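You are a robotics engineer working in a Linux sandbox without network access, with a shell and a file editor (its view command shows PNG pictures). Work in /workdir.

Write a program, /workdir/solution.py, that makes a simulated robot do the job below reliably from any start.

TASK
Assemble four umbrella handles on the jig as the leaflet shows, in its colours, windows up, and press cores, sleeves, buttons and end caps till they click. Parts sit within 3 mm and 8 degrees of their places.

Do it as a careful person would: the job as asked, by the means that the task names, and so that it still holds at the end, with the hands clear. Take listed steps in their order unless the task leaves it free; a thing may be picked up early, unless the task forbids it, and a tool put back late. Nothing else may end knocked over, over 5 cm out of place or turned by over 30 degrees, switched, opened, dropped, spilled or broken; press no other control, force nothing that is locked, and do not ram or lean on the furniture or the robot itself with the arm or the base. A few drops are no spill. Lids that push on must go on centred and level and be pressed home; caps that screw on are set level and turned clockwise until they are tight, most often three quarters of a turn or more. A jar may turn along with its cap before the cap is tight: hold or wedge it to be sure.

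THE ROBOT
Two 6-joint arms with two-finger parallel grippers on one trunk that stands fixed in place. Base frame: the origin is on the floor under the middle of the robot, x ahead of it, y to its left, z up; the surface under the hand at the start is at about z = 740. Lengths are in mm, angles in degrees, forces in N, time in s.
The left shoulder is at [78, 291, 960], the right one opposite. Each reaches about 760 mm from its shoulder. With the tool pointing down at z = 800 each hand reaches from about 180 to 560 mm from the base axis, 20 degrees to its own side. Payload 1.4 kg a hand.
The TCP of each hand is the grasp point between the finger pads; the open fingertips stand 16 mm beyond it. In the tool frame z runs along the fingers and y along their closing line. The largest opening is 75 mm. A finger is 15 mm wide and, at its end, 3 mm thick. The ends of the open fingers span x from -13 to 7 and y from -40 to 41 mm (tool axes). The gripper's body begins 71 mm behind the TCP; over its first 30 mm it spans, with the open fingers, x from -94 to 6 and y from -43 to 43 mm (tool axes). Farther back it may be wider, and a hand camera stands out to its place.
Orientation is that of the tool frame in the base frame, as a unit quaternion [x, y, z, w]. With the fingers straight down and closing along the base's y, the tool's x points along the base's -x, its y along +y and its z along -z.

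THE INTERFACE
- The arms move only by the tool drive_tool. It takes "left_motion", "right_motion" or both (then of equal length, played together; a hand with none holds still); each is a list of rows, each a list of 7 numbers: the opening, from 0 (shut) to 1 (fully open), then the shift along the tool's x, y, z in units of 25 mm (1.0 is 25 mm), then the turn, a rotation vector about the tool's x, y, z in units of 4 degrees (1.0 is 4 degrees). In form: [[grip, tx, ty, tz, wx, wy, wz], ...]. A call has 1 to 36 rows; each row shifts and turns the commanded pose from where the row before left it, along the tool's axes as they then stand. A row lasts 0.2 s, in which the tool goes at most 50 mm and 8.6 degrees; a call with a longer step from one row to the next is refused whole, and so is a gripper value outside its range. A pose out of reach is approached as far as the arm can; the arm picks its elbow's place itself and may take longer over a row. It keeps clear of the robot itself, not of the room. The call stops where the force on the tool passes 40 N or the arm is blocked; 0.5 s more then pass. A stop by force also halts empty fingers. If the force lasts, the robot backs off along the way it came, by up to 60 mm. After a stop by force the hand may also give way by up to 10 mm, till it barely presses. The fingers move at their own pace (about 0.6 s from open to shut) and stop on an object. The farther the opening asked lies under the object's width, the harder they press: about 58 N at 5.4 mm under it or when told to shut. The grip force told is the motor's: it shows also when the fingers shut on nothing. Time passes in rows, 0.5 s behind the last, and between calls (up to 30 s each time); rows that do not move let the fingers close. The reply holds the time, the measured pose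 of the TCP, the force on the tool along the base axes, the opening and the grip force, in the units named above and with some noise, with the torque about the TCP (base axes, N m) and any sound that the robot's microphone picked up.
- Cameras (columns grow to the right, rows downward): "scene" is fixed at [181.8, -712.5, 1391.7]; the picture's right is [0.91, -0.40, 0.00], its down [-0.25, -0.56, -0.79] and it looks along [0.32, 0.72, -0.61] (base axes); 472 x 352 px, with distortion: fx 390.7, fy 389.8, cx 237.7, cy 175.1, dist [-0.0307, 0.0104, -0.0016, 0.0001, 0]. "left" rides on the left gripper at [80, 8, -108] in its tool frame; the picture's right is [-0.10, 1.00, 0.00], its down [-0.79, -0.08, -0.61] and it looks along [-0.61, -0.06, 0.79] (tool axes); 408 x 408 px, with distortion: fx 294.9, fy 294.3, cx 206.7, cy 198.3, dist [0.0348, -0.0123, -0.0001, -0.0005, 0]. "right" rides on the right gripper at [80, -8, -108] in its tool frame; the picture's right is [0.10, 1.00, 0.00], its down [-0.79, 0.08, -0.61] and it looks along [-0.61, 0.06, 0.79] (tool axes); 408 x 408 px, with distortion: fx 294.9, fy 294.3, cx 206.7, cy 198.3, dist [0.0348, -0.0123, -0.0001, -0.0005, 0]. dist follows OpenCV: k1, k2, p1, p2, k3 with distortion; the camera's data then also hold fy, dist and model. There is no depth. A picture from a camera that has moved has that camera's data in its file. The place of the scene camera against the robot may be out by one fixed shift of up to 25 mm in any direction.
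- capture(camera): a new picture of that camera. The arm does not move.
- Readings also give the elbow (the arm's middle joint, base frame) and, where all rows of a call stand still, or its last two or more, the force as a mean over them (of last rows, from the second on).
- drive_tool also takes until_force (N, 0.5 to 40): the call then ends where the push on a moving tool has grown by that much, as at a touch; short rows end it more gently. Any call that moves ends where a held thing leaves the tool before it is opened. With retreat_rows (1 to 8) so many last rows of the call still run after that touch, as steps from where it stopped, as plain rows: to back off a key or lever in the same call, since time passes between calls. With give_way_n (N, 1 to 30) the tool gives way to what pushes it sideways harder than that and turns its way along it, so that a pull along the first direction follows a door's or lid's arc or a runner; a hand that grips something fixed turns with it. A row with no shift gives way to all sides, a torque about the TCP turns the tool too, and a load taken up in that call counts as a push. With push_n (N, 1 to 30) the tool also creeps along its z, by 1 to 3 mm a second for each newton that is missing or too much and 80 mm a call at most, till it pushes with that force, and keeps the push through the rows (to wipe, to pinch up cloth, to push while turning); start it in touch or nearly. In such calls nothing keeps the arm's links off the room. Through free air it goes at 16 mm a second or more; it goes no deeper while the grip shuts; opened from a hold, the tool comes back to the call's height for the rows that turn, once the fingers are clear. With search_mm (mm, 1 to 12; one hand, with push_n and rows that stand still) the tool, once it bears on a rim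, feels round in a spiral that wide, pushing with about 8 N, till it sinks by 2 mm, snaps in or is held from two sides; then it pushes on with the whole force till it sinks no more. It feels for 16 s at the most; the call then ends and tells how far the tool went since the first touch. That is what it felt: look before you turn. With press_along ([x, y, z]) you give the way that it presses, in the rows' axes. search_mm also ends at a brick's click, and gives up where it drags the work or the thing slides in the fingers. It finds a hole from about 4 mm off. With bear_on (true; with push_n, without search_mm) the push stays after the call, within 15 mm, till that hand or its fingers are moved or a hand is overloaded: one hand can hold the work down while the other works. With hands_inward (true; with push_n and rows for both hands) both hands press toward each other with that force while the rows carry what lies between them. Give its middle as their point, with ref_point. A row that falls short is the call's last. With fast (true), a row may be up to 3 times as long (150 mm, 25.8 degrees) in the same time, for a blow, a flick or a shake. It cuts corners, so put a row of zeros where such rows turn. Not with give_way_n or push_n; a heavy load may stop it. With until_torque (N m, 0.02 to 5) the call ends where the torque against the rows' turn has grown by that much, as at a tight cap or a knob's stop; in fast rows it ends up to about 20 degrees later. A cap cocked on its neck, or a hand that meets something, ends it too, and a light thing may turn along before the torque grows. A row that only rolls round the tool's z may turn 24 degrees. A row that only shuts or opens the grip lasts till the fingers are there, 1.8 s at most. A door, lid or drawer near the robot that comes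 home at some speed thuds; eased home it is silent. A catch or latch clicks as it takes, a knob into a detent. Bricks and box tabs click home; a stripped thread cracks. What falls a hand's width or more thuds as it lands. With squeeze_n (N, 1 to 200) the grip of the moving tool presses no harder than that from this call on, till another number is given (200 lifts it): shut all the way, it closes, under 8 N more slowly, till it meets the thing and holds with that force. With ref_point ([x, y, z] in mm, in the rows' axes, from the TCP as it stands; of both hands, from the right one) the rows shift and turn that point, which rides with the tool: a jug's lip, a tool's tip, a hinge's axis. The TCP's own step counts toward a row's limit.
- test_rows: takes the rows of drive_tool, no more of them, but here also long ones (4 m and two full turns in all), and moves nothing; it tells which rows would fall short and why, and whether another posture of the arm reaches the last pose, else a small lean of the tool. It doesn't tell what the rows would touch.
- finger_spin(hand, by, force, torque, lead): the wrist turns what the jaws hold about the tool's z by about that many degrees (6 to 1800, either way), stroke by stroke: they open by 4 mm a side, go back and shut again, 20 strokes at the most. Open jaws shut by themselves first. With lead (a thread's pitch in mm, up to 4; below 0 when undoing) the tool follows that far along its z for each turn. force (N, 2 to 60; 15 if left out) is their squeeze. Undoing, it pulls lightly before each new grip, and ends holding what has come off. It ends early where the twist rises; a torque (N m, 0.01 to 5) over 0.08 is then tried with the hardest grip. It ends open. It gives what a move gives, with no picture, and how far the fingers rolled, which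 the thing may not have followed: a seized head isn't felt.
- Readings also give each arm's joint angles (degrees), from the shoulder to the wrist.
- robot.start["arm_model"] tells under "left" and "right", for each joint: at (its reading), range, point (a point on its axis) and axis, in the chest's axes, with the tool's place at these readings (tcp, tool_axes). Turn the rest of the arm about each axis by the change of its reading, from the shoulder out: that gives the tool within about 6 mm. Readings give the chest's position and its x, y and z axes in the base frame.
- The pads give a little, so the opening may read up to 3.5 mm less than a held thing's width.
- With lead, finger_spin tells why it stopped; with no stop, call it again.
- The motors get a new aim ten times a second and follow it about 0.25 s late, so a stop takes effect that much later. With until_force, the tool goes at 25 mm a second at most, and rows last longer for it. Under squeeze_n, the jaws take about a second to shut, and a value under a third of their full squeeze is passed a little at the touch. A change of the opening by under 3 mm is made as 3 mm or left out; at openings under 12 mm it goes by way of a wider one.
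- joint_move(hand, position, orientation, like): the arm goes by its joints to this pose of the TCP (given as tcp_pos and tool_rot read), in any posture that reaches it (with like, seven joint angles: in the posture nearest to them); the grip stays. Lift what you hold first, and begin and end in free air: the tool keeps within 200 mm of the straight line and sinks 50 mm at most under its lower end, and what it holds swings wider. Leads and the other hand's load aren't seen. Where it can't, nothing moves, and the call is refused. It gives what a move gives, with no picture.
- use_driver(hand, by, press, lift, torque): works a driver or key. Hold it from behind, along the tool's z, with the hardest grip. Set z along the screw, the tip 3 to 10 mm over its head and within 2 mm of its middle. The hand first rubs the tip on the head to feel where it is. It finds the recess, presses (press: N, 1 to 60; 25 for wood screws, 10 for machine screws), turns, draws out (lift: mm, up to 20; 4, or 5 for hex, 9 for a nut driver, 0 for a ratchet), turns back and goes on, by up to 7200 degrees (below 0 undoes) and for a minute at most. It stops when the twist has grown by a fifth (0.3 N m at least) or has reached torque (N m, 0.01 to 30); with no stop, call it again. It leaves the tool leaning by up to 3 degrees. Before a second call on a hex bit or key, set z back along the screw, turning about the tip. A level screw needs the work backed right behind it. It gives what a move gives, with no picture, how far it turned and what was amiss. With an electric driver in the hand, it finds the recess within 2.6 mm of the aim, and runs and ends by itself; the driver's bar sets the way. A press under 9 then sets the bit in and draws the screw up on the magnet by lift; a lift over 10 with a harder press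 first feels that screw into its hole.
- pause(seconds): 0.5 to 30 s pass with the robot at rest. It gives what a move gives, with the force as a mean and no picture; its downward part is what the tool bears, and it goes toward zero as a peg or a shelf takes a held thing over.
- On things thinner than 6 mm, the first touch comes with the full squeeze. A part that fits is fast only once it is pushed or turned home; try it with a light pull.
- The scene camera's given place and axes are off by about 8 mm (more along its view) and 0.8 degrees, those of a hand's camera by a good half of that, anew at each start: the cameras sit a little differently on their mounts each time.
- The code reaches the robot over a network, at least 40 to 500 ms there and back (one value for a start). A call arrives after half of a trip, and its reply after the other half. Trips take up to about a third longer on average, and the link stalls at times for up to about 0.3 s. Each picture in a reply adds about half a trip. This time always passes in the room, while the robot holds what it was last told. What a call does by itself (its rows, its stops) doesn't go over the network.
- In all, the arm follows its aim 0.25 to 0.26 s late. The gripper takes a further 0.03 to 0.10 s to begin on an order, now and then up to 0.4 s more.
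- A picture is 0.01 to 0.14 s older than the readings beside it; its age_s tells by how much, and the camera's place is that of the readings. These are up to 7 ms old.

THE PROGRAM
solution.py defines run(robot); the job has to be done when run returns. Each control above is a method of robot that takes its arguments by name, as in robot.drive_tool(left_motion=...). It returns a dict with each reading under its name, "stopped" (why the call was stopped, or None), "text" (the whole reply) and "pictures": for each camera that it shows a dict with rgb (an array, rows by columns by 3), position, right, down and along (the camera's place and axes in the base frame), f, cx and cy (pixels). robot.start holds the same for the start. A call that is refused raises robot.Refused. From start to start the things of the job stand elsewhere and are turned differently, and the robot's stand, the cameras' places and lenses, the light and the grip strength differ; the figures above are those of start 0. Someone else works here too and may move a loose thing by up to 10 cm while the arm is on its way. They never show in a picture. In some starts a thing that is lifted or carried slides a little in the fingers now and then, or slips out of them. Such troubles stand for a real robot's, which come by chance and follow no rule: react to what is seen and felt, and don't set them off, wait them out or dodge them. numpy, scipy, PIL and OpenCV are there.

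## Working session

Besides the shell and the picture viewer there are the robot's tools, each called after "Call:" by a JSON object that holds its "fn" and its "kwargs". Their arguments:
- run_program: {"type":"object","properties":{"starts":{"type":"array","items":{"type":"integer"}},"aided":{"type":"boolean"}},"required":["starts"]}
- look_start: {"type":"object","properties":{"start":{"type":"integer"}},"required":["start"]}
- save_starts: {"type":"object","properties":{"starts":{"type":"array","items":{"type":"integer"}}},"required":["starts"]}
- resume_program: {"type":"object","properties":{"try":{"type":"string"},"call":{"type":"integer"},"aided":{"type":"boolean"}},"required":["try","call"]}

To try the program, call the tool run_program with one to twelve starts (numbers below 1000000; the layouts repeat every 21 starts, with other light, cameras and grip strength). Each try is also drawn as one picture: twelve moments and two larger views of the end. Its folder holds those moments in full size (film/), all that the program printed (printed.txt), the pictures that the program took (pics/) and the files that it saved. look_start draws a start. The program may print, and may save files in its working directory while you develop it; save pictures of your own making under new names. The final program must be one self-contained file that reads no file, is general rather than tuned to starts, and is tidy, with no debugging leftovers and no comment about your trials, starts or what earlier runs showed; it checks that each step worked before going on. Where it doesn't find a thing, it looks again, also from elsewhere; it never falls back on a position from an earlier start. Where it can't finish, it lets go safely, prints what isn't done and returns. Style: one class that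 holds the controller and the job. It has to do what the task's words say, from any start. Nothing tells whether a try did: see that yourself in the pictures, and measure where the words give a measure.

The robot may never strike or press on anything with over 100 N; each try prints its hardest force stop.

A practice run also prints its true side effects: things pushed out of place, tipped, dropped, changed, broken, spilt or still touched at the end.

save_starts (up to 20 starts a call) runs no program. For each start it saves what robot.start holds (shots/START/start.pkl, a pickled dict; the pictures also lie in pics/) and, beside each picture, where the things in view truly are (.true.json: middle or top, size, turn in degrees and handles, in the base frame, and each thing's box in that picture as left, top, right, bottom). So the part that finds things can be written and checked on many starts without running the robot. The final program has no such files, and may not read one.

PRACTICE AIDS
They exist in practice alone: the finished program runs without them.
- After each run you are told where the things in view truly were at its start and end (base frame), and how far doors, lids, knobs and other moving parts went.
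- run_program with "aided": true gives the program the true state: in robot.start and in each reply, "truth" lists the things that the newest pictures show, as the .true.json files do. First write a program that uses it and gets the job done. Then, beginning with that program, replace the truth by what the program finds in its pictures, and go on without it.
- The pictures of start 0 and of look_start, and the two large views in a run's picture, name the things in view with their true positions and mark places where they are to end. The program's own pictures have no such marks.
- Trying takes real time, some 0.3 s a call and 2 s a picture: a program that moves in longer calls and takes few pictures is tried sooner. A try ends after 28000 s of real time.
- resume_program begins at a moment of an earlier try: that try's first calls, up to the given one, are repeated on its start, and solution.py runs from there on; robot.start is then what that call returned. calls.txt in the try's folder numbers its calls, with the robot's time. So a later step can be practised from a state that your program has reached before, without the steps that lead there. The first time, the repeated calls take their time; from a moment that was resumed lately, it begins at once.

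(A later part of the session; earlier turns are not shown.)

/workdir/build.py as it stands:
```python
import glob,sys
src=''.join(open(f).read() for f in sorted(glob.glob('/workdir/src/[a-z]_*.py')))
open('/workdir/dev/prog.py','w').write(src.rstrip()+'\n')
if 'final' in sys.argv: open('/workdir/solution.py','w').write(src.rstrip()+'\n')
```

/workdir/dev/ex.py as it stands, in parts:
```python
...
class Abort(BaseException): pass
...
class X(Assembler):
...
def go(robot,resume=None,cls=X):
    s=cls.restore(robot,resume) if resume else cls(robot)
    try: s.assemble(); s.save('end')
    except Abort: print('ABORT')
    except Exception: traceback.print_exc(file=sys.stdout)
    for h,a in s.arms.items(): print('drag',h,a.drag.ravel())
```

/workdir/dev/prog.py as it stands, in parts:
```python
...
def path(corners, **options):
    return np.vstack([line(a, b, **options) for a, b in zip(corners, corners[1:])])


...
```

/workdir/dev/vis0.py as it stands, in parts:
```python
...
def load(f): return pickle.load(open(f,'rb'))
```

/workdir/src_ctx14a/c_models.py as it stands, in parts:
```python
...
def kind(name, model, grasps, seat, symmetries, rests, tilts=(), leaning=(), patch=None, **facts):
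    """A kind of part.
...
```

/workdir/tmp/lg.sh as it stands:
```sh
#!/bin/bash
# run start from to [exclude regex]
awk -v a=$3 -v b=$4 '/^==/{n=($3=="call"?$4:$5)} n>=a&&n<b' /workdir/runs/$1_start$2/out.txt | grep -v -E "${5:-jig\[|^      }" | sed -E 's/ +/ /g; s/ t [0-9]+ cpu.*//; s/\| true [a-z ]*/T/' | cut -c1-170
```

Call:
{"fn": "resume_program", "kwargs": {"try": "048_start229", "call": 124, "aided": true}}

```text
start 229: the program ran to its end; ended at 617 s after 198 calls; force stops 0; side effects: none; picture: runs/053_start229/film.png
truly, at the start (base frame, mm): beige catch middle [443.0, -175.0, 751.0], turned 82.0 degrees; beige catch middle [487.0, 118.0, 761.0], turned 116.0 degrees; beige catch middle [629.0, -374.0, 753.0], turned 14.0 degrees; beige catch middle [397.0, 122.0, 753.0], turned 5.0 degrees; sprung core middle [346.0, -110.0, 767.0], turned -180.0 degrees; sprung core middle [346.0, -172.0, 767.0], turned -180.0 degrees; sprung core middle [347.0, -234.0, 767.0], turned -180.0 degrees; sprung core middle [347.0, -296.0, 767.0], turned -180.0 degrees; black grip sleeve middle [349.0, 391.0, 770.0], turned 172.0 degrees; blue grip sleeve middle [365.0, 514.0, 770.0], turned 172.0 degrees; pink grip sleeve middle [357.0, 452.0, 770.0], turned 172.0 degrees; teal grip sleeve middle [340.0, 329.0, 770.0], turned 172.0 degrees; red button middle [316.0, 18.0, 744.0], turned -128.0 degrees; white button middle [378.0, -378.0, 744.0], turned 36.0 degrees; black button middle [459.0, 29.0, 752.0], turned 143.0 degrees; yellow button middle [259.0, -56.0, 744.0], turned -48.0 degrees
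truly, at the end (base frame, mm): beige catch middle [443.0, -175.0, 751.0], turned 82.0 degrees; beige catch middle [470.0, 527.0, 753.0], turned -180.0 degrees; beige catch middle [629.0, -374.0, 753.0], turned 14.0 degrees; beige catch middle [397.0, 122.0, 753.0], turned 5.0 degrees; sprung core middle [483.0, 240.0, 782.0], turned -90.0 degrees; sprung core middle [483.0, 160.0, 782.0], turned -90.0 degrees; sprung core middle [483.0, 80.0, 782.0], turned -90.0 degrees; sprung core middle [483.0, 0.0, 782.0], turned -90.0 degrees; black grip sleeve middle [349.0, 391.0, 770.0], turned 172.0 degrees; blue grip sleeve middle [365.0, 514.0, 770.0], turned 172.0 degrees; pink grip sleeve middle [357.0, 452.0, 770.0], turned 172.0 degrees; teal grip sleeve middle [340.0, 329.0, 770.0], turned 172.0 degrees; red button middle [316.0, 18.0, 744.0], turned -128.0 degrees; white button middle [378.0, -378.0, 744.0], turned 36.0 degrees; black button middle [358.0, 251.0, 744.0], turned -135.0 degrees; yellow button middle [259.0, -56.0, 744.0], turned -48.0 degrees
```

```bash
cd /workdir && bash tmp/lg.sh 053 229 124 400 'jig\[|grip\[|slide|nudge|touch|locate|settle' | cut -c1-170 | head -50
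```

```text
== core 0 call 124
 inspect[124+5] black core (345 -109 766) yaw -0 tilt 2 s0.97 -> (344 -110 767) yaw 0 tilt 1 s0.91 T(346 -110 767) yaw -180.0 tilt 90
 pick[129] left cost 0.0 w 33.2 open 47.2 [ 2.9 0. 5. 0. -24. 0. ] tool [ 0. -23. 0.]
 mount[140]
 entered[154] [0. 0.25]
 press[164] False of 20.3 [ 0.46 1.55 -0.29]
 entered[174] [0. 0.25]
 [183] REPLY heard: snap
 press[184] True of 20.4 [ 1.71 0.56 -0.54]
 MOUNTED core 0 clicks 1
== core 1 call 187
 inspect[187+5] black core (341 -171 767) yaw -0 tilt 2 s0.91 -> (345 -171 767) yaw 0 tilt 0 s0.90 T(346 -172 767) yaw -180.0 tilt 90
 pick[192] left cost 0.3 w 33.2 open 47.2 [ 2.4 0. 4.3 0. -30. 0. ] tool [ -0. -30. 0.]
 mount[204]
 entered[223] [0. 0.25]
 [230] REPLY heard: snap
 press[231] True of 21.7 [ 1.53 -0.16 0.72]
 MOUNTED core 1 clicks 2
== core 2 call 234
 inspect[234+5] black core (346 -233 767) yaw -0 tilt 1 s0.95 -> (345 -235 766) yaw 0 tilt 1 s0.91 T(347 -234 767) yaw -180.0 tilt 90
 pick[239] right cost 0.1 w 33.2 open 47.2 [ 2.4 0. 4.3 0. -30. 0. ] tool [ -1. -29. 0.]
 mount[250]
 entered[268] [0. 0.25]
 [274] REPLY heard: snap
 press[275] True of 28.9 [ 2.18 -0.9 -0.14]
 MOUNTED core 2 clicks 3
== core 3 call 278
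 inspect[278+4] black core (345 -296 766) yaw 0 tilt 1 s0.91 -> (346 -295 767) yaw -0 tilt 2 s0.92 T(347 -296 767) yaw -179.0 tilt 90
 pick[282] right cost 0.0 w 33.2 open 47.2 [ 2.9 0. 5. 0. -24. 0. ] tool [ 1. -25. -1.]
 mount[295]
 entered[312] [0. 0.25]
 [318] REPLY heard: snap
 press[319] True of 25.2 [ 1.95 -0.11 0.37]
 MOUNTED core 3 clicks 4
ABORT
drag left [-0.01 -0.01 0.03 -0.01 0.03 -0.02 -0.11 -0.08 0.13 0.19 0.11 -0.04]
drag right [-0.04 0.28 -0.23 -0.01 -0.03 -0.1 -0.04 -0.08 0.06 0.1 0.18 0.1 ]
```

```bash
cd /workdir && cat > solution.py <<'EOF'
import sys;sys.path.insert(0,'/workdir/dev')
from ex import *
class Y(X):
    def fit_part(s,kind,slot):
        if kind.name!='core': raise Abort()
        return X.fit_part(s,kind,slot)
    def press(s,h,d):
        return X.press(s,h,d) if s.kinds['core'].tightness else False
def run(robot): go(robot,'/workdir/runs/048_start229/state_0124.pkl',Y)
EOF
```

```text
(no output)
```

Call:
{"fn": "resume_program", "kwargs": {"try": "048_start229", "call": 124, "aided": true}}

```text
start 229: the program ran to its end; ended at 699 s after 236 calls; force stops 0; side effects: none; picture: runs/054_start229/film.png
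truly, at the start (base frame, mm): beige catch middle [443.0, -175.0, 751.0], turned 82.0 degrees; beige catch middle [487.0, 118.0, 761.0], turned 116.0 degrees; beige catch middle [629.0, -374.0, 753.0], turned 14.0 degrees; beige catch middle [397.0, 122.0, 753.0], turned 5.0 degrees; sprung core middle [346.0, -110.0, 767.0], turned -180.0 degrees; sprung core middle [346.0, -172.0, 767.0], turned -180.0 degrees; sprung core middle [347.0, -234.0, 767.0], turned -180.0 degrees; sprung core middle [347.0, -296.0, 767.0], turned -180.0 degrees; black grip sleeve middle [349.0, 391.0, 770.0], turned 172.0 degrees; blue grip sleeve middle [365.0, 514.0, 770.0], turned 172.0 degrees; pink grip sleeve middle [357.0, 452.0, 770.0], turned 172.0 degrees; teal grip sleeve middle [340.0, 329.0, 770.0], turned 172.0 degrees; red button middle [316.0, 18.0, 744.0], turned -128.0 degrees; white button middle [378.0, -378.0, 744.0], turned 36.0 degrees; black button middle [459.0, 29.0, 752.0], turned 143.0 degrees; yellow button middle [259.0, -56.0, 744.0], turned -48.0 degrees
truly, at the end (base frame, mm): beige catch middle [443.0, -175.0, 751.0], turned 82.0 degrees; beige catch middle [470.0, 527.0, 753.0], turned -180.0 degrees; beige catch middle [629.0, -374.0, 753.0], turned 14.0 degrees; beige catch middle [397.0, 122.0, 753.0], turned 5.0 degrees; sprung core middle [483.0, 240.0, 782.0], turned 90.0 degrees; sprung core middle [483.0, 160.0, 782.0], turned 90.0 degrees; sprung core middle [483.0, 80.0, 782.0], turned -90.0 degrees; sprung core middle [483.0, 0.0, 782.0], turned -90.0 degrees; black grip sleeve middle [349.0, 391.0, 770.0], turned 172.0 degrees; blue grip sleeve middle [365.0, 514.0, 770.0], turned 172.0 degrees; pink grip sleeve middle [357.0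, 452.0, 770.0], turned 172.0 degrees; teal grip sleeve middle [340.0, 329.0, 770.0], turned 172.0 degrees; red button middle [316.0, 18.0, 744.0], turned -128.0 degrees; white button middle [378.0, -378.0, 744.0], turned 36.0 degrees; black button middle [358.0, 251.0, 744.0], turned -135.0 degrees; yellow button middle [259.0, -56.0, 744.0], turned -48.0 degrees
```

```bash
cd /workdir && bash tmp/lg.sh 054 229 124 600 'jig\[|grip\[|slide|nudge|touch|locate|settle' | cut -c1-170 | head -70
```

```text
== core 0 call 124
 inspect[124+5] black core (345 -109 766) yaw -0 tilt 2 s0.97 -> (350 -109 767) yaw 0 tilt 1 s0.73 T(346 -110 767) yaw -180.0 tilt 90
 pick[129] left cost 0.0 w 33.2 open 47.2 [ 2.9 0. 5. 0. -24. 0. ] tool [ 0. -23. 0.]
 mount[140]
 entered[150] [0. 0.25]
 entered[174] [-0.5 0.75]
 entered[186] [-0.5 0.75]
Trying again: the core does not go home
 in mount < fit_part < persist call 187
== core 0 call 197
 inspect[197+5] black core (359 -22 758) yaw -75 tilt 1 s0.73 -> (362 -23 757) yaw -75 tilt 1 s0.89 T(363 -23 757) yaw -75.0 tilt 90
 pick[202] left cost 3.1 w 33.2 open 47.2 [ 1.7 0. 2.8 0. -42. 0. ] tool [-28. -35. -71.]
 mount[213]
 entered[222] [0. 0.25]
 [229] REPLY heard: snap
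 press[230] True of 23.0 [ 1.65 -1. 0.94]
 MOUNTED core 0 clicks 1
== core 1 call 233
 inspect[233+5] black core (341 -171 767) yaw -0 tilt 2 s0.91 -> (344 -172 766) yaw 0 tilt 1 s0.92 T(346 -172 767) yaw -180.0 tilt 90
 pick[238] left cost 1.2 w 33.2 open 47.2 [ 1.7 0. 2.8 0. -42. 0. ] tool [ 0. -41. 0.]
 mount[250]
 entered[261] [0. 0.25]
 [276] REPLY heard: snap
 press[277] True of 23.8 [1.59 0.66 1.02]
 MOUNTED core 1 clicks 2
== core 2 call 280
 inspect[280+5] black core (346 -233 767) yaw -0 tilt 1 s0.95 -> (346 -233 767) yaw -0 tilt 0 s0.93 T(347 -234 767) yaw 1.0 tilt 90
 pick[285] right cost 0.1 w 33.2 open 47.2 [ 2.4 0. 4.3 0. -30. 0. ] tool [ 0. -30. -0.]
 mount[299]
 entered[314] [0. 0.25]
 [320] REPLY heard: snap
 press[321] True of 28.7 [ 2.02 -0.82 0.61]
 MOUNTED core 2 clicks 3
== core 3 call 324
 inspect[324+4] black core (345 -296 766) yaw 0 tilt 1 s0.91 -> (345 -295 766) yaw 0 tilt 1 s0.93 T(347 -296 767) yaw 0.0 tilt 90
 pick[328] right cost 0.0 w 33.2 open 47.2 [ 2.9 0. 5. 0. -24. 0. ] tool [ 1. -24. 0.]
 mount[339]
 entered[350] [0. 0.25]
 [356] REPLY heard: snap
 press[357] True of 25.4 [ 1.98 -0.43 0.37]
 MOUNTED core 3 clicks 4
ABORT
drag left [-0.02 -0.03 -0.02 0.03 0.05 -0.03 0. -0.11 0. 0.14 0.14 0.09]
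drag right [-0.02 0.13 -0.17 -0.03 -0. -0.1 -0.02 -0.11 -0.04 0.03 0.03 0.13]
```

```bash
cd /workdir && python build.py final && cp -r src src_ctx15a && awk 'length>120' solution.py | wc -l; grep -n "open(\|pickle\|import \|print(" solution.py; python -c "import solution; print(solution.run)"; head -30 solution.py
```

```text
0
9:from contextlib import suppress
10:from functools import partial
11:from itertools import product
12:from types import SimpleNamespace as Record
14:import cv2
15:import numpy as np
16:from numpy.linalg import inv, norm
17:from scipy.linalg import block_diag
18:from scipy.spatial import ConvexHull
19:from scipy.spatial.transform import Rotation
2351:                print('Trying again:', trouble)
2429:        print('Not done: ' + ', '.join(missing) if missing else 'All four handles are assembled.')
<function run at 0x7fdfb6d3e980>
"""Assembles four umbrella handles on the jig: cores, catches, sleeves, buttons, end caps.

The hand cameras find the parts by their colours and edges.  Every sight of the jig also tells where
the soft arms truly are.  Each part is felt into its mate and pressed till its click is heard.

Lengths are in mm and angles in degrees.  A pose is a 4 x 4 matrix.  The frame of the jig and of
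every part has x along the pegs toward the jig's wall and z up, as the part sits when assembled.
"""
from contextlib import suppress
from functools import partial
from itertools import product
from types import SimpleNamespace as Record

import cv2
import numpy as np
from numpy.linalg import inv, norm
from scipy.linalg import block_diag
from scipy.spatial import ConvexHull
from scipy.spatial.transform import Rotation

# ---------------------------------------------------------------------------------- poses


def frame(rotation=None, position=(0, 0, 0)):
    pose = np.eye(4)
    pose[:3, 3] = position
    if rotation is not None:
        pose[:3, :3] = rotation
    return pose
```

Call:
{"fn": "run_program", "kwargs": {"starts": [420,422,424,425,429,431,433,434,438,439,426,428], "aided": false}}

```text
start 420: the program ran to its end; ended at 2187 s after 1230 calls; force stops 0; side effects: none; picture: runs/055_start420/film.png
truly, at the start (base frame, mm): beige catch middle [616.0, 19.0, 753.0], turned 52.0 degrees; beige catch middle [355.0, -44.0, 753.0], turned -135.0 degrees; beige catch middle [635.0, -330.0, 753.0], turned -26.0 degrees; beige catch middle [497.0, 8.0, 761.0], turned 150.0 degrees; sprung core middle [351.0, -144.0, 767.0], turned 177.0 degrees; sprung core middle [348.0, -206.0, 767.0], turned 177.0 degrees; sprung core middle [345.0, -268.0, 767.0], turned 177.0 degrees; sprung core middle [341.0, -330.0, 767.0], turned 177.0 degrees; black grip sleeve middle [336.0, 396.0, 770.0], turned 167.0 degrees; blue grip sleeve middle [363.0, 517.0, 770.0], turned 167.0 degrees; pink grip sleeve middle [349.0, 456.0, 770.0], turned 167.0 degrees; teal grip sleeve middle [322.0, 335.0, 770.0], turned 167.0 degrees; red button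 middle [415.0, -322.0, 744.0], turned -58.0 degrees; white button middle [357.0, -4.0, 744.0], turned 171.0 degrees; black button middle [412.0, -166.0, 744.0], turned 124.0 degrees; yellow button middle [431.0, 58.0, 744.0], turned -56.0 degrees
truly, at the end (base frame, mm): black grip sleeve middle [468.0, 190.0, 782.0], turned 107.0 degrees; blue grip sleeve middle [468.0, 110.0, 782.0], turned -152.0 degrees; pink grip sleeve middle [468.0, 30.0, 782.0], turned 108.0 degrees; teal grip sleeve middle [468.0, -50.0, 782.0], turned 97.0 degrees; red button middle [495.0, 190.0, 803.0], turned -180.0 degrees; white button middle [494.0, 110.0, 803.0], turned 180.0 degrees; black button middle [495.0, 30.0, 803.0], turned 180.0 degrees; yellow button middle [494.0, -51.0, 803.0], turned -179.0 degrees; end cap middle [425.0, 110.0, 782.0], turned -94.0 degrees; end cap middle [425.0, 190.0, 782.0], turned -99.0 degrees; end cap middle [425.0, 30.0, 782.0], turned 93.0 degrees; end cap middle [425.0, -50.0, 782.0], turned -96.0 degrees; sleeve holder middle [345.0, 425.0, 747.0], turned -103.0 degrees; core holder middle [347.0, -237.0, 750.0], turned -93.0 degrees; ring holder middle [477.0, -258.0, 751.0], turned -90.0 degrees; cap holder middle [586.0, 294.0, 749.0], turned -85.0 degrees
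Trying again: the fingers missed the catch
All four handles are assembled.

start 422: the program ran to its end; ended at 1806 s after 1228 calls; force stops 0; side effects: none; picture: runs/055_start422/film.png
truly, at the start (base frame, mm): beige catch middle [322.0, 145.0, 753.0], turned 174.0 degrees; beige catch middle [459.0, 314.0, 753.0], turned -30.0 degrees; beige catch middle [357.0, -399.0, 753.0], turned -108.0 degrees; beige catch middle [276.0, -138.0, 753.0], turned 50.0 degrees; sprung core middle [359.0, -97.0, 767.0], turned 180.0 degrees; sprung core middle [359.0, -159.0, 767.0], turned -180.0 degrees; sprung core middle [359.0, -221.0, 767.0], turned 180.0 degrees; sprung core middle [359.0, -283.0, 767.0], turned 180.0 degrees; black grip sleeve middle [356.0, 423.0, 770.0], turned -173.0 degrees; blue grip sleeve middle [340.0, 546.0, 770.0], turned -173.0 degrees; pink grip sleeve middle [348.0, 484.0, 770.0], turned -173.0 degrees; teal grip sleeve middle [364.0, 362.0, 770.0], turned -173.0 degrees; red button middle [455.0, -147.0, 748.0], turned -66.0 degrees; white button middle [425.0, -346.0, 744.0], turned 71.0 degrees; black button middle [310.0, -46.0, 744.0], turned -22.0 degrees; yellow button middle [275.0, -289.0, 744.0], turned 82.0 degrees
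truly, at the end (base frame, mm): black grip sleeve middle [468.0, 240.0, 782.0], turned 101.0 degrees; blue grip sleeve middle [468.0, 160.0, 782.0], turned 102.0 degrees; pink grip sleeve middle [468.0, 80.0, 782.0], turned 102.0 degrees; teal grip sleeve middle [468.0, 0.0, 782.0], turned 99.0 degrees; red button middle [495.0, 241.0, 803.0], turned 180.0 degrees; white button middle [494.0, 160.0, 803.0], turned 180.0 degrees; black button middle [495.0, 80.0, 803.0], turned 0.0 degrees; yellow button middle [495.0, 0.0, 803.0], turned -1.0 degrees; end cap middle [425.0, 80.0, 782.0], turned 96.0 degrees; end cap middle [425.0, 160.0, 782.0], turned 112.0 degrees; end cap middle [425.0, 0.0, 782.0], turned -101.0 degrees; sleeve holder middle [354.0, 454.0, 747.0], turned -83.0 degrees; core holder middle [360.0, -187.0, 750.0], turned -90.0 degrees; ring holder middle [505.0, -188.0, 751.0], turned -96.0 degrees; cap holder middle [567.0, 421.0, 749.0], turned -75.0 degrees
Trying again: the button is not where it was seen
All four handles are assembled.

start 424: the program ran to its end; ended at 2399 s after 1269 calls; force stops 1, the hardest at 40 N; side effects: none; picture: runs/055_start424/film.png
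truly, at the start (base frame, mm): beige catch middle [548.0, -164.0, 753.0], turned 136.0 degrees; beige catch middle [387.0, 60.0, 753.0], turned 89.0 degrees; beige catch middle [381.0, 100.0, 753.0], turned -85.0 degrees; beige catch middle [417.0, -142.0, 753.0], turned -119.0 degrees; sprung core middle [319.0, -155.0, 767.0], turned 175.0 degrees; sprung core middle [314.0, -217.0, 767.0], turned 175.0 degrees; sprung core middle [309.0, -278.0, 767.0], turned 175.0 degrees; sprung core middle [304.0, -340.0, 767.0], turned 175.0 degrees; black grip sleeve middle [344.0, 269.0, 770.0], turned -165.0 degrees; blue grip sleeve middle [312.0, 389.0, 770.0], turned -165.0 degrees; pink grip sleeve middle [328.0, 329.0, 770.0], turned -165.0 degrees; teal grip sleeve middle [360.0, 209.0, 770.0], turned -165.0 degrees; red button middle [525.0, -363.0, 746.0], turned -176.0 degrees; white button middle [288.0, -401.0, 744.0], turned 178.0 degrees; black button middle [512.0, -63.0, 752.0], turned -27.0 degrees; yellow button middle [460.0, -263.0, 754.0], turned 58.0 degrees
truly, at the end (base frame, mm): black grip sleeve middle [468.0, 140.0, 782.0], turned 97.0 degrees; blue grip sleeve middle [468.0, 60.0, 782.0], turned -156.0 degrees; pink grip sleeve middle [468.0, -20.0, 782.0], turned -150.0 degrees; teal grip sleeve middle [468.0, -100.0, 782.0], turned 124.0 degrees; red button middle [494.0, 140.0, 803.0], turned -179.0 degrees; white button middle [495.0, 60.0, 803.0], turned 0.0 degrees; black button middle [495.0, -20.0, 803.0], turned 180.0 degrees; yellow button middle [494.0, -99.0, 803.0], turned 180.0 degrees; end cap middle [425.0, 60.0, 782.0], turned -95.0 degrees; end cap middle [425.0, -100.0, 782.0], turned 100.0 degrees; end cap middle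 [425.0, 140.0, 782.0], turned -94.0 degrees; end cap middle [425.0, -20.0, 782.0], turned -95.0 degrees; core holder middle [312.0, -247.0, 750.0], turned -95.0 degrees; sleeve holder middle [338.0, 300.0, 747.0], turned -75.0 degrees; ring holder middle [463.0, -325.0, 751.0], turned -89.0 degrees; cap holder middle [510.0, 318.0, 749.0], turned -93.0 degrees
Trying again: the catch is not where it was seen
All four handles are assembled.

start 425: the program ran to its end; ended at 2085 s after 1192 calls; force stops 0; side effects: none; picture: runs/055_start425/film.png
truly, at the start (base frame, mm): beige catch middle [516.0, -522.0, 753.0], turned 135.0 degrees; beige catch middle [381.0, 54.0, 753.0], turned -46.0 degrees; beige catch middle [278.0, -174.0, 753.0], turned -102.0 degrees; beige catch middle [283.0, -345.0, 753.0], turned -145.0 degrees; sprung core middle [359.0, -197.0, 767.0], turned 180.0 degrees; sprung core middle [359.0, -259.0, 767.0], turned -180.0 degrees; sprung core middle [359.0, -321.0, 767.0], turned 180.0 degrees; sprung core middle [359.0, -383.0, 767.0], turned 180.0 degrees; black grip sleeve middle [346.0, 309.0, 770.0], turned 175.0 degrees; blue grip sleeve middle [356.0, 433.0, 770.0], turned 175.0 degrees; pink grip sleeve middle [351.0, 371.0, 770.0], turned 175.0 degrees; teal grip sleeve middle [341.0, 248.0, 770.0], turned 175.0 degrees; red button middle [477.0, -400.0, 754.0], turned -56.0 degrees; white button middle [320.0, -132.0, 744.0], turned -139.0 degrees; black button middle [256.0, -261.0, 744.0], turned -48.0 degrees; yellow button middle [566.0, -299.0, 744.0], turned -36.0 degrees
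truly, at the end (base frame, mm): black grip sleeve middle [468.0, 140.0, 782.0], turned 130.0 degrees; blue grip sleeve middle [468.0, 60.0, 782.0], turned 101.0 degrees; pink grip sleeve middle [468.0, -20.0, 782.0], turned 122.0 degrees; teal grip sleeve middle [468.0, -100.0, 782.0], turned 91.0 degrees; red button middle [495.0, 139.0, 803.0], turned 0.0 degrees; white button middle [495.0, 61.0, 803.0], turned 180.0 degrees; black button middle [494.0, -21.0, 803.0], turned -1.0 degrees; yellow button middle [494.0, -100.0, 803.0], turned -1.0 degrees; end cap middle [425.0, -20.0, 782.0], turned 143.0 degrees; end cap middle [425.0, -100.0, 782.0], turned -122.0 degrees; end cap middle [425.0, 60.0, 782.0], turned 95.0 degrees; end cap middle [425.0, 140.0, 782.0], turned 121.0 degrees; core holder middle [360.0, -290.0, 750.0], turned -90.0 degrees; ring holder middle [478.0, -293.0, 751.0], turned -91.0 degrees; sleeve holder middle [351.0, 340.0, 747.0], turned -95.0 degrees; cap holder middle [474.0, 324.0, 749.0], turned -81.0 degrees
Trying again: the core sits askew in the fingers
Trying again: the catch is not where it was seen
All four handles are assembled.

start 429: the program ran to its end; ended at 1935 s after 1350 calls; force stops 0; side effects: none; picture: runs/055_start429/film.png
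truly, at the start (base frame, mm): beige catch middle [601.0, -188.0, 753.0], turned -85.0 degrees; beige catch middle [339.0, 101.0, 753.0], turned -40.0 degrees; beige catch middle [271.0, 140.0, 753.0], turned -96.0 degrees; beige catch middle [480.0, -258.0, 751.0], turned 93.0 degrees; sprung core middle [260.0, -118.0, 767.0], turned -176.0 degrees; sprung core middle [264.0, -180.0, 767.0], turned -176.0 degrees; sprung core middle [269.0, -242.0, 767.0], turned -176.0 degrees; sprung core middle [273.0, -304.0, 767.0], turned -176.0 degrees; black grip sleeve middle [309.0, 277.0, 770.0], turned -176.0 degrees; blue grip sleeve middle [301.0, 401.0, 770.0], turned -176.0 degrees; pink grip sleeve middle [305.0, 339.0, 770.0], turned -176.0 degrees; teal grip sleeve middle [313.0, 215.0, 770.0], turned -176.0 degrees; red button middle [468.0, -412.0, 744.0], turned -46.0 degrees; white button middle [354.0, -323.0, 748.0], turned 31.0 degrees; black button middle [278.0, -412.0, 744.0], turned 3.0 degrees; yellow button middle [401.0, -402.0, 744.0], turned 170.0 degrees
truly, at the end (base frame, mm): black grip sleeve middle [418.0, 190.0, 782.0], turned 97.0 degrees; blue grip sleeve middle [418.0, 110.0, 782.0], turned 100.0 degrees; pink grip sleeve middle [418.0, 30.0, 782.0], turned 94.0 degrees; teal grip sleeve middle [418.0, -50.0, 782.0], turned 105.0 degrees; red button middle [445.0, 190.0, 803.0], turned 0.0 degrees; white button middle [444.0, 111.0, 803.0], turned 179.0 degrees; black button middle [445.0, 30.0, 803.0], turned 1.0 degrees; yellow button middle [445.0, -49.0, 803.0], turned -180.0 degrees; end cap middle [375.0, 110.0, 782.0], turned -95.0 degrees; end cap middle [375.0, 30.0, 782.0], turned 97.0 degrees; end cap middle [375.0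, -50.0, 782.0], turned 132.0 degrees; end cap middle [375.0, 190.0, 782.0], turned -90.0 degrees; core holder middle [268.0, -213.0, 750.0], turned -86.0 degrees; ring holder middle [411.0, -229.0, 751.0], turned -88.0 degrees; sleeve holder middle [308.0, 316.0, 747.0], turned -86.0 degrees; cap holder middle [466.0, 397.0, 749.0], turned -102.0 degrees
Trying again: the catch is not where it was seen
Trying again: the sleeve does not go in
Trying again: the sleeve does not go in
All four handles are assembled.

start 431: the program ran to its end; ended at 2363 s after 1289 calls; force stops 0; side effects: none; picture: runs/055_start431/film.png
truly, at the start (base frame, mm): beige catch middle [379.0, -39.0, 753.0], turned -162.0 degrees; beige catch middle [445.0, -53.0, 753.0], turned -90.0 degrees; beige catch middle [323.0, -248.0, 753.0], turned 164.0 degrees; beige catch middle [331.0, -26.0, 753.0], turned -180.0 degrees; sprung core middle [393.0, -134.0, 767.0], turned -175.0 degrees; sprung core middle [398.0, -196.0, 767.0], turned -175.0 degrees; sprung core middle [404.0, -258.0, 767.0], turned -175.0 degrees; sprung core middle [410.0, -319.0, 767.0], turned -175.0 degrees; black grip sleeve middle [365.0, 258.0, 770.0], turned 179.0 degrees; blue grip sleeve middle [366.0, 382.0, 770.0], turned 179.0 degrees; pink grip sleeve middle [365.0, 320.0, 770.0], turned 179.0 degrees; teal grip sleeve middle [364.0, 196.0, 770.0], turned 179.0 degrees; red button middle [573.0, -370.0, 744.0], turned 106.0 degrees; white button middle [633.0, -338.0, 744.0], turned -78.0 degrees; black button middle [330.0, 98.0, 744.0], turned -39.0 degrees; yellow button middle [485.0, -83.0, 744.0], turned 27.0 degrees
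truly, at the end (base frame, mm): black grip sleeve middle [518.0, 190.0, 782.0], turned 103.0 degrees; blue grip sleeve middle [518.0, 110.0, 782.0], turned -168.0 degrees; pink grip sleeve middle [518.0, 30.0, 782.0], turned 125.0 degrees; teal grip sleeve middle [518.0, -50.0, 782.0], turned 112.0 degrees; red button middle [545.0, 191.0, 803.0], turned 180.0 degrees; white button middle [544.0, 109.0, 803.0], turned 0.0 degrees; black button middle [544.0, 30.0, 803.0], turned -1.0 degrees; yellow button middle [545.0, -51.0, 803.0], turned 0.0 degrees; end cap middle [475.0, 30.0, 782.0], turned 98.0 degrees; end cap middle [475.0, 190.0, 782.0], turned -90.0 degrees; end cap middle [475.0, -50.0, 782.0], turned 96.0 degrees; end cap middle [475.0, 110.0, 782.0], turned -102.0 degrees; core holder middle [402.0, -227.0, 750.0], turned -85.0 degrees; sleeve holder middle [367.0, 289.0, 747.0], turned -91.0 degrees; ring holder middle [520.0, -240.0, 751.0], turned -90.0 degrees; cap holder middle [505.0, 404.0, 749.0], turned -96.0 degrees
All four handles are assembled.

start 433: the program ran to its end; ended at 1933 s after 1166 calls; force stops 0; side effects: none; picture: runs/055_start433/film.png
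truly, at the start (base frame, mm): beige catch middle [231.0, -44.0, 753.0], turned 32.0 degrees; beige catch middle [275.0, 136.0, 753.0], turned -75.0 degrees; beige catch middle [451.0, 58.0, 761.0], turned -86.0 degrees; beige catch middle [376.0, -72.0, 753.0], turned -36.0 degrees; sprung core middle [306.0, -176.0, 767.0], turned 178.0 degrees; sprung core middle [304.0, -238.0, 767.0], turned 178.0 degrees; sprung core middle [302.0, -300.0, 767.0], turned 178.0 degrees; sprung core middle [299.0, -362.0, 767.0], turned 178.0 degrees; black grip sleeve middle [258.0, 292.0, 770.0], turned 175.0 degrees; blue grip sleeve middle [268.0, 415.0, 770.0], turned 175.0 degrees; pink grip sleeve middle [263.0, 353.0, 770.0], turned 175.0 degrees; teal grip sleeve middle [253.0, 230.0, 770.0], turned 175.0 degrees; red button middle [293.0, -417.0, 744.0], turned -84.0 degrees; white button middle [281.0, -91.0, 744.0], turned -91.0 degrees; black button middle [516.0, -312.0, 744.0], turned -38.0 degrees; yellow button middle [446.0, 140.0, 752.0], turned -21.0 degrees
truly, at the end (base frame, mm): black grip sleeve middle [418.0, 190.0, 782.0], turned 92.0 degrees; blue grip sleeve middle [418.0, 110.0, 782.0], turned -113.0 degrees; pink grip sleeve middle [418.0, 30.0, 782.0], turned -103.0 degrees; teal grip sleeve middle [418.0, -50.0, 782.0], turned 95.0 degrees; red button middle [445.0, 190.0, 803.0], turned -179.0 degrees; white button middle [445.0, 109.0, 803.0], turned 0.0 degrees; black button middle [445.0, 29.0, 803.0], turned 0.0 degrees; yellow button middle [445.0, -48.0, 803.0], turned 0.0 degrees; end cap middle [375.0, 190.0, 782.0], turned -90.0 degrees; end cap middle [375.0, 30.0, 782.0], turned 101.0 degrees; end cap middle [375.0, 110.0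, 782.0], turned 94.0 degrees; end cap middle [375.0, -50.0, 782.0], turned 153.0 degrees; core holder middle [304.0, -269.0, 750.0], turned -92.0 degrees; ring holder middle [420.0, -240.0, 751.0], turned -90.0 degrees; sleeve holder middle [263.0, 322.0, 747.0], turned -95.0 degrees; cap holder middle [476.0, 362.0, 749.0], turned -63.0 degrees
All four handles are assembled.

start 434: the program ran to its end; ended at 1921 s after 1286 calls; force stops 0; side effects: none; picture: runs/055_start434/film.png
truly, at the start (base frame, mm): beige catch middle [501.0, -457.0, 753.0], turned -132.0 degrees; beige catch middle [274.0, -188.0, 753.0], turned 144.0 degrees; beige catch middle [587.0, -23.0, 753.0], turned 151.0 degrees; beige catch middle [395.0, -16.0, 753.0], turned 77.0 degrees; sprung core middle [367.0, -150.0, 767.0], turned 176.0 degrees; sprung core middle [362.0, -212.0, 767.0], turned 176.0 degrees; sprung core middle [357.0, -274.0, 767.0], turned 176.0 degrees; sprung core middle [352.0, -336.0, 767.0], turned 176.0 degrees; black grip sleeve middle [362.0, 336.0, 770.0], turned 176.0 degrees; blue grip sleeve middle [371.0, 459.0, 770.0], turned 176.0 degrees; pink grip sleeve middle [367.0, 397.0, 770.0], turned 176.0 degrees; teal grip sleeve middle [358.0, 274.0, 770.0], turned 176.0 degrees; red button middle [526.0, -234.0, 746.0], turned 94.0 degrees; white button middle [279.0, -372.0, 744.0], turned -108.0 degrees; black button middle [559.0, -261.0, 744.0], turned -175.0 degrees; yellow button middle [380.0, -94.0, 744.0], turned 138.0 degrees
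truly, at the end (base frame, mm): black grip sleeve middle [468.0, 190.0, 782.0], turned 122.0 degrees; blue grip sleeve middle [468.0, 110.0, 782.0], turned -103.0 degrees; pink grip sleeve middle [468.0, 30.0, 782.0], turned 105.0 degrees; teal grip sleeve middle [468.0, -50.0, 782.0], turned 103.0 degrees; red button middle [495.0, 191.0, 803.0], turned 180.0 degrees; white button middle [494.0, 109.0, 803.0], turned 180.0 degrees; black button middle [494.0, 30.0, 803.0], turned 179.0 degrees; yellow button middle [494.0, -50.0, 803.0], turned 179.0 degrees; end cap middle [425.0, 110.0, 782.0], turned -95.0 degrees; end cap middle [425.0, 190.0, 782.0], turned 108.0 degrees; end cap middle [425.0, 30.0, 782.0], turned 95.0 degrees; end cap middle [425.0, -50.0, 782.0], turned -95.0 degrees; core holder middle [360.0, -243.0, 750.0], turned -94.0 degrees; ring holder middle [470.0, -252.0, 751.0], turned -91.0 degrees; sleeve holder middle [367.0, 366.0, 747.0], turned -94.0 degrees; cap holder middle [519.0, 411.0, 749.0], turned -77.0 degrees
All four handles are assembled.

start 438: the program ran to its end; ended at 1829 s after 1124 calls; force stops 0; side effects: none; picture: runs/055_start438/film.png
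truly, at the start (base frame, mm): beige catch middle [374.0, -1.0, 753.0], turned -146.0 degrees; beige catch middle [504.0, 10.0, 761.0], turned 133.0 degrees; beige catch middle [345.0, 62.0, 753.0], turned 130.0 degrees; beige catch middle [368.0, -427.0, 753.0], turned 106.0 degrees; sprung core middle [359.0, -147.0, 767.0], turned 180.0 degrees; sprung core middle [359.0, -209.0, 767.0], turned -180.0 degrees; sprung core middle [359.0, -271.0, 767.0], turned 180.0 degrees; sprung core middle [359.0, -333.0, 767.0], turned 180.0 degrees; black grip sleeve middle [316.0, 285.0, 770.0], turned 179.0 degrees; blue grip sleeve middle [318.0, 409.0, 770.0], turned 179.0 degrees; pink grip sleeve middle [317.0, 347.0, 770.0], turned 179.0 degrees; teal grip sleeve middle [315.0, 223.0, 770.0], turned 179.0 degrees; red button middle [292.0, -285.0, 744.0], turned 146.0 degrees; white button middle [572.0, -374.0, 744.0], turned -33.0 degrees; black button middle [459.0, -317.0, 754.0], turned -12.0 degrees; yellow button middle [560.0, -65.0, 744.0], turned -11.0 degrees
truly, at the end (base frame, mm): black grip sleeve middle [468.0, 190.0, 782.0], turned 107.0 degrees; blue grip sleeve middle [468.0, 110.0, 782.0], turned 100.0 degrees; pink grip sleeve middle [468.0, 30.0, 782.0], turned 176.0 degrees; teal grip sleeve middle [468.0, -50.0, 782.0], turned 92.0 degrees; red button middle [495.0, 191.0, 803.0], turned 0.0 degrees; white button middle [494.0, 110.0, 803.0], turned -4.0 degrees; black button middle [494.0, 30.0, 803.0], turned 0.0 degrees; yellow button middle [495.0, -50.0, 803.0], turned 0.0 degrees; end cap middle [425.0, 190.0, 782.0], turned 111.0 degrees; end cap middle [425.0, 30.0, 782.0], turned -164.0 degrees; end cap middle [425.0, -50.0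, 782.0], turned 103.0 degrees; end cap middle [425.0, 110.0, 782.0], turned -95.0 degrees; sleeve holder middle [319.0, 316.0, 747.0], turned -91.0 degrees; core holder middle [360.0, -240.0, 750.0], turned -90.0 degrees; ring holder middle [470.0, -248.0, 751.0], turned -96.0 degrees; cap holder middle [534.0, 396.0, 749.0], turned -124.0 degrees
Trying again: the fingers do not get round the button
Trying again: a pose is out of reach
All four handles are assembled.

start 439: the program ran to its end; ended at 1733 s after 1167 calls; force stops 0; side effects: none; picture: runs/055_start439/film.png
truly, at the start (base frame, mm): beige catch middle [443.0, -175.0, 751.0], turned 82.0 degrees; beige catch middle [487.0, 118.0, 761.0], turned 116.0 degrees; beige catch middle [629.0, -374.0, 753.0], turned 14.0 degrees; beige catch middle [397.0, 122.0, 753.0], turned 5.0 degrees; sprung core middle [346.0, -110.0, 767.0], turned -180.0 degrees; sprung core middle [346.0, -172.0, 767.0], turned -180.0 degrees; sprung core middle [347.0, -234.0, 767.0], turned -180.0 degrees; sprung core middle [347.0, -296.0, 767.0], turned -180.0 degrees; black grip sleeve middle [349.0, 391.0, 770.0], turned 172.0 degrees; blue grip sleeve middle [365.0, 514.0, 770.0], turned 172.0 degrees; pink grip sleeve middle [357.0, 452.0, 770.0], turned 172.0 degrees; teal grip sleeve middle [340.0, 329.0, 770.0], turned 172.0 degrees; red button middle [316.0, 18.0, 744.0], turned -128.0 degrees; white button middle [378.0, -378.0, 744.0], turned 36.0 degrees; black button middle [459.0, 29.0, 752.0], turned 143.0 degrees; yellow button middle [259.0, -56.0, 744.0], turned -48.0 degrees
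truly, at the end (base frame, mm): black grip sleeve middle [468.0, 240.0, 782.0], turned 140.0 degrees; blue grip sleeve middle [468.0, 160.0, 782.0], turned 105.0 degrees; pink grip sleeve middle [468.0, 80.0, 782.0], turned 131.0 degrees; teal grip sleeve middle [468.0, 0.0, 782.0], turned 102.0 degrees; red button middle [495.0, 241.0, 803.0], turned -180.0 degrees; white button middle [494.0, 160.0, 803.0], turned 180.0 degrees; black button middle [495.0, 80.0, 803.0], turned -180.0 degrees; yellow button middle [494.0, -1.0, 803.0], turned -180.0 degrees; end cap middle [425.0, 80.0, 782.0], turned 95.0 degrees; end cap middle [425.0, 160.0, 782.0], turned 97.0 degrees; end cap middle [425.0, 240.0, 782.0], turned -94.0 degrees; end cap middle [425.0, 0.0, 782.0], turned -93.0 degrees; core holder middle [348.0, -203.0, 750.0], turned -90.0 degrees; sleeve holder middle [355.0, 421.0, 747.0], turned -98.0 degrees; cap holder middle [564.0, 358.0, 749.0], turned -70.0 degrees; ring holder middle [558.0, -166.0, 751.0], turned -88.0 degrees
Trying again: the fingers do not get round the catch
All four handles are assembled.

start 426: the program ran to its end; ended at 1570 s after 1076 calls; force stops 0; side effects: none; picture: runs/055_start426/film.png
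truly, at the start (base frame, mm): beige catch middle [285.0, -432.0, 753.0], turned 160.0 degrees; beige catch middle [614.0, -215.0, 753.0], turned 101.0 degrees; beige catch middle [350.0, 148.0, 753.0], turned 65.0 degrees; beige catch middle [242.0, -58.0, 753.0], turned 148.0 degrees; sprung core middle [320.0, -139.0, 767.0], turned -180.0 degrees; sprung core middle [320.0, -201.0, 767.0], turned -180.0 degrees; sprung core middle [320.0, -263.0, 767.0], turned -180.0 degrees; sprung core middle [320.0, -325.0, 767.0], turned -180.0 degrees; black grip sleeve middle [266.0, 342.0, 770.0], turned 174.0 degrees; blue grip sleeve middle [278.0, 465.0, 770.0], turned 174.0 degrees; pink grip sleeve middle [272.0, 404.0, 770.0], turned 174.0 degrees; teal grip sleeve middle [260.0, 280.0, 770.0], turned 174.0 degrees; black button middle [260.0, -10.0, 744.0], turned 13.0 degrees; yellow button middle [256.0, -351.0, 744.0], turned -152.0 degrees; end cap middle [429.0, 372.0, 770.0], turned -159.0 degrees; end cap middle [454.0, 493.0, 770.0], turned -159.0 degrees
truly, at the end (base frame, mm): black grip sleeve middle [418.0, 190.0, 782.0], turned 140.0 degrees; blue grip sleeve middle [418.0, 110.0, 782.0], turned -152.0 degrees; pink grip sleeve middle [418.0, 30.0, 782.0], turned 165.0 degrees; teal grip sleeve middle [418.0, -50.0, 782.0], turned 98.0 degrees; white button middle [445.0, 110.0, 803.0], turned -1.0 degrees; black button middle [443.0, 30.0, 803.0], turned 180.0 degrees; yellow button middle [444.0, -51.0, 803.0], turned 180.0 degrees; end cap middle [375.0, 30.0, 782.0], turned 99.0 degrees; end cap middle [375.0, -50.0, 782.0], turned -102.0 degrees; end cap middle [375.0, 110.0, 782.0], turned 95.0 degrees; end cap middle [375.0, 190.0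, 782.0], turned -104.0 degrees; core holder middle [321.0, -232.0, 750.0], turned -90.0 degrees; ring holder middle [420.0, -240.0, 751.0], turned -90.0 degrees; sleeve holder middle [271.0, 373.0, 747.0], turned -96.0 degrees; cap holder middle [435.0, 402.0, 749.0], turned -101.0 degrees; leaflet middle [671.0, 155.0, 873.0], turned -97.0 degrees
All four handles are assembled.

start 428: the program ran to its end; ended at 1846 s after 1166 calls; force stops 0; side effects: none; picture: runs/055_start428/film.png
truly, at the start (base frame, mm): beige catch middle [479.0, -80.0, 761.0], turned -69.0 degrees; beige catch middle [528.0, -258.0, 746.0], turned 30.0 degrees; beige catch middle [583.0, -8.0, 753.0], turned -94.0 degrees; beige catch middle [563.0, -411.0, 753.0], turned 110.0 degrees; sprung core middle [366.0, -205.0, 767.0], turned 162.0 degrees; sprung core middle [347.0, -264.0, 767.0], turned 162.0 degrees; sprung core middle [327.0, -323.0, 767.0], turned 162.0 degrees; sprung core middle [307.0, -381.0, 767.0], turned 162.0 degrees; black grip sleeve middle [347.0, 264.0, 770.0], turned 176.0 degrees; blue grip sleeve middle [355.0, 388.0, 770.0], turned 176.0 degrees; pink grip sleeve middle [351.0, 326.0, 770.0], turned 176.0 degrees; teal grip sleeve middle [343.0, 202.0, 770.0], turned 176.0 degrees; red button middle [528.0, -183.0, 744.0], turned 174.0 degrees; white button middle [428.0, -149.0, 744.0], turned 84.0 degrees; black button middle [577.0, -270.0, 744.0], turned 131.0 degrees; yellow button middle [421.0, -452.0, 744.0], turned -40.0 degrees
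truly, at the end (base frame, mm): black grip sleeve middle [468.0, 140.0, 782.0], turned 103.0 degrees; blue grip sleeve middle [468.0, 60.0, 782.0], turned -176.0 degrees; pink grip sleeve middle [468.0, -20.0, 782.0], turned -158.0 degrees; teal grip sleeve middle [468.0, -100.0, 782.0], turned 100.0 degrees; red button middle [494.0, 139.0, 803.0], turned -180.0 degrees; white button middle [495.0, 61.0, 803.0], turned 0.0 degrees; black button middle [495.0, -21.0, 803.0], turned 180.0 degrees; yellow button middle [495.0, -100.0, 803.0], turned 0.0 degrees; end cap middle [425.0, -20.0, 782.0], turned 92.0 degrees; end cap middle [425.0, 140.0, 782.0], turned -107.0 degrees; end cap middle [425.0, 60.0, 782.0], turned 94.0 degrees; end cap middle [425.0, -100.0, 782.0], turned 95.0 degrees; core holder middle [338.0, -293.0, 750.0], turned -108.0 degrees; sleeve holder middle [351.0, 295.0, 747.0], turned -94.0 degrees; ring holder middle [470.0, -290.0, 751.0], turned -90.0 degrees; cap holder middle [566.0, 275.0, 749.0], turned -86.0 degrees
Trying again: the sleeve sits askew in the fingers
All four handles are assembled.
```

```bash
cd /workdir; ls runs/055_start422 runs/055_start422/film; ls runs/055_start422/pics | tail -5; ls runs/055_start426/pics | tail -3
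```

```text
runs/055_start422:
calls.txt
film
film.png
pics
printed.txt
solution.py

runs/055_start422/film:
00_0s.png
01_53s.png
02_100s.png
03_188s.png
04_292s.png
05_451s.png
06_618s.png
07_850s.png
08_1051s.png
09_1293s.png
10_1513s.png
11_1806s.png
988_left.png
990_left.json
990_left.png
992_left.json
992_left.png
989_left.png
998_left.json
998_left.png
```

View /workdir/runs/055_start422/film.png

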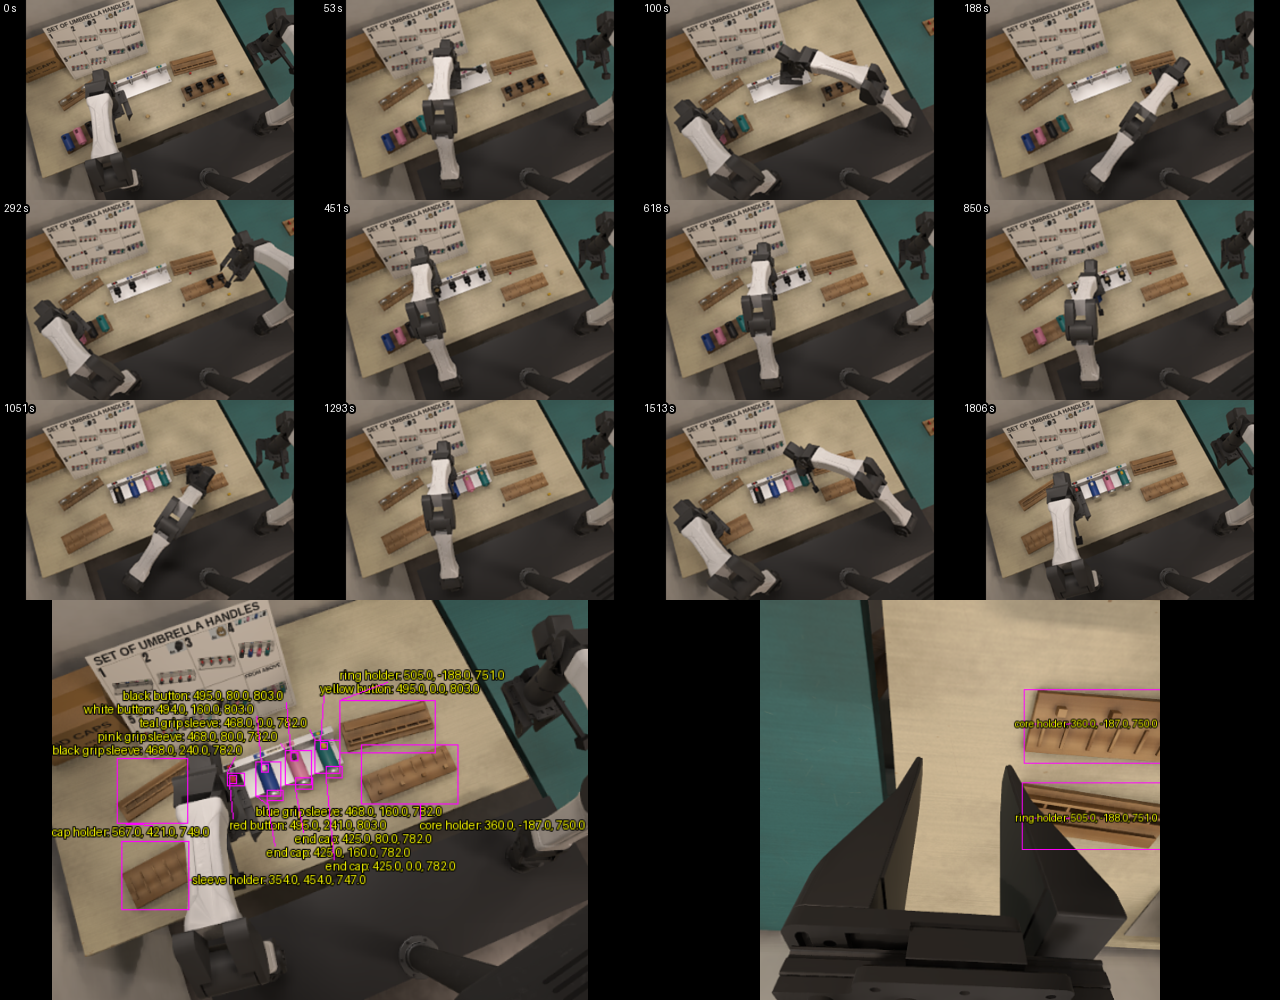

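```bash
cd /workdir && cat > tmp/last.py <<'EOF'
import sys,glob,json,cv2,numpy as np
# usage: run:start:x,y,z ...  -> latest pictures that have this point well in view
ims=[]
for a in sys.argv[1:]:
    run,s,p=a.split(':'); p=np.array(eval(p),float)
    fs=sorted(glob.glob('runs/%s_start%s/pics/*.json'%(run,s)),key=lambda f:-int(f.split('/')[-1].split('_')[0])); k=0; last=10**6
    for f in fs:
        j=json.load(open(f)); n=int(f.split('/')[-1].split('_')[0])
        if 'position' not in j: j=j.get('camera',j)
        d=p-j['position']; c=np.array([d@j['right'],d@j['down'],d@j['along']])
        u=295*c[:2]/c[2]+204
        if c[2]>0 and 25<u[0]<383 and 200<u[1]<385 and n<last-4:
            im=cv2.imread(f[:-5]+'.png'); cv2.circle(im,tuple(int(x) for x in u),3,(0,255,255),1); cv2.putText(im,'%s %d'%(s,n),(4,16),0,.5,(0,255,255)); ims.append(im); k+=1; last=n
            if k==3: break
    ims+=[np.zeros_like(ims[0])]*(-len(ims)%3)
cv2.imwrite('tmp/o.png',np.vstack([np.hstack(ims[i:i+3]) for i in range(0,len(ims),3)]))
EOF
python tmp/last.py 055:422:425,240,800 055:426:444,190,806
```

```text
(no output)
```

View /workdir/tmp/o.png

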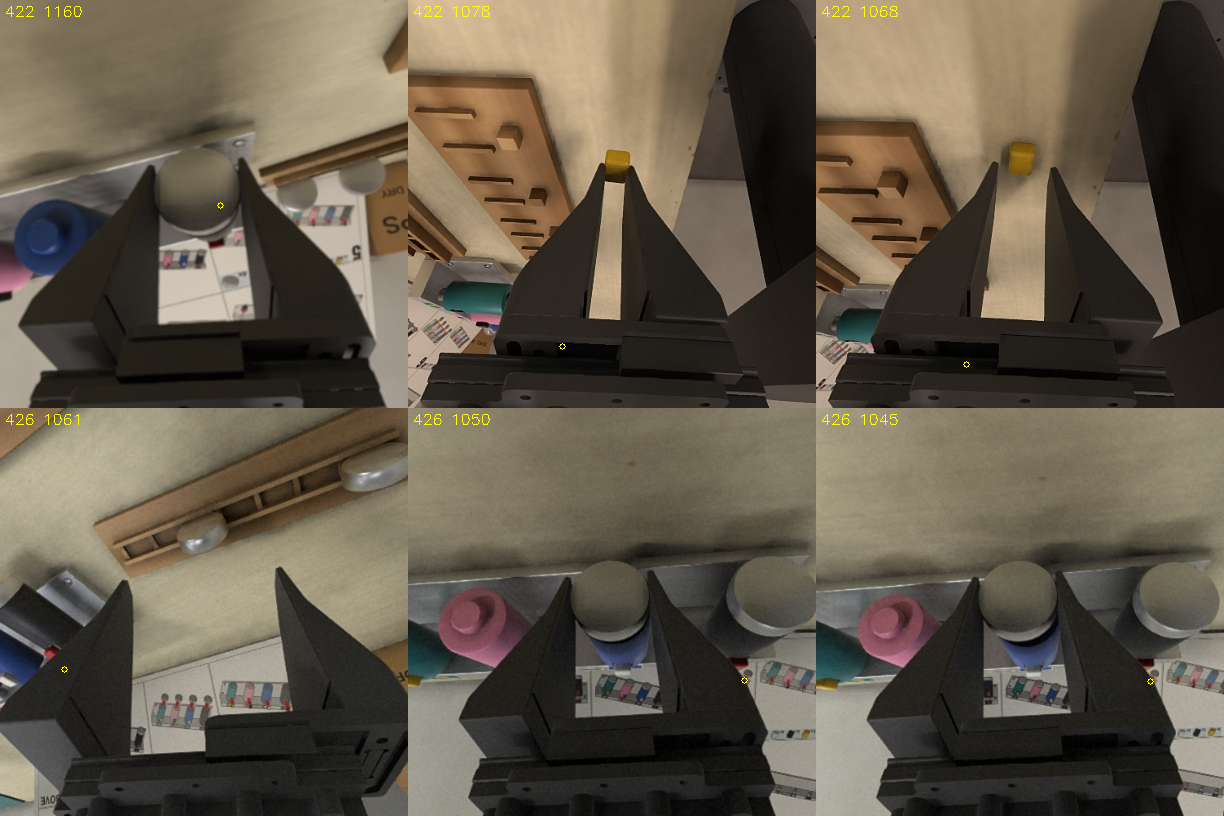

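```bash
cd /workdir && sed -i 's/200<u\[1\]<385/20<u[1]<250/' tmp/last.py && python tmp/last.py 055:422:425,240,790
```

```text
(no output)
```

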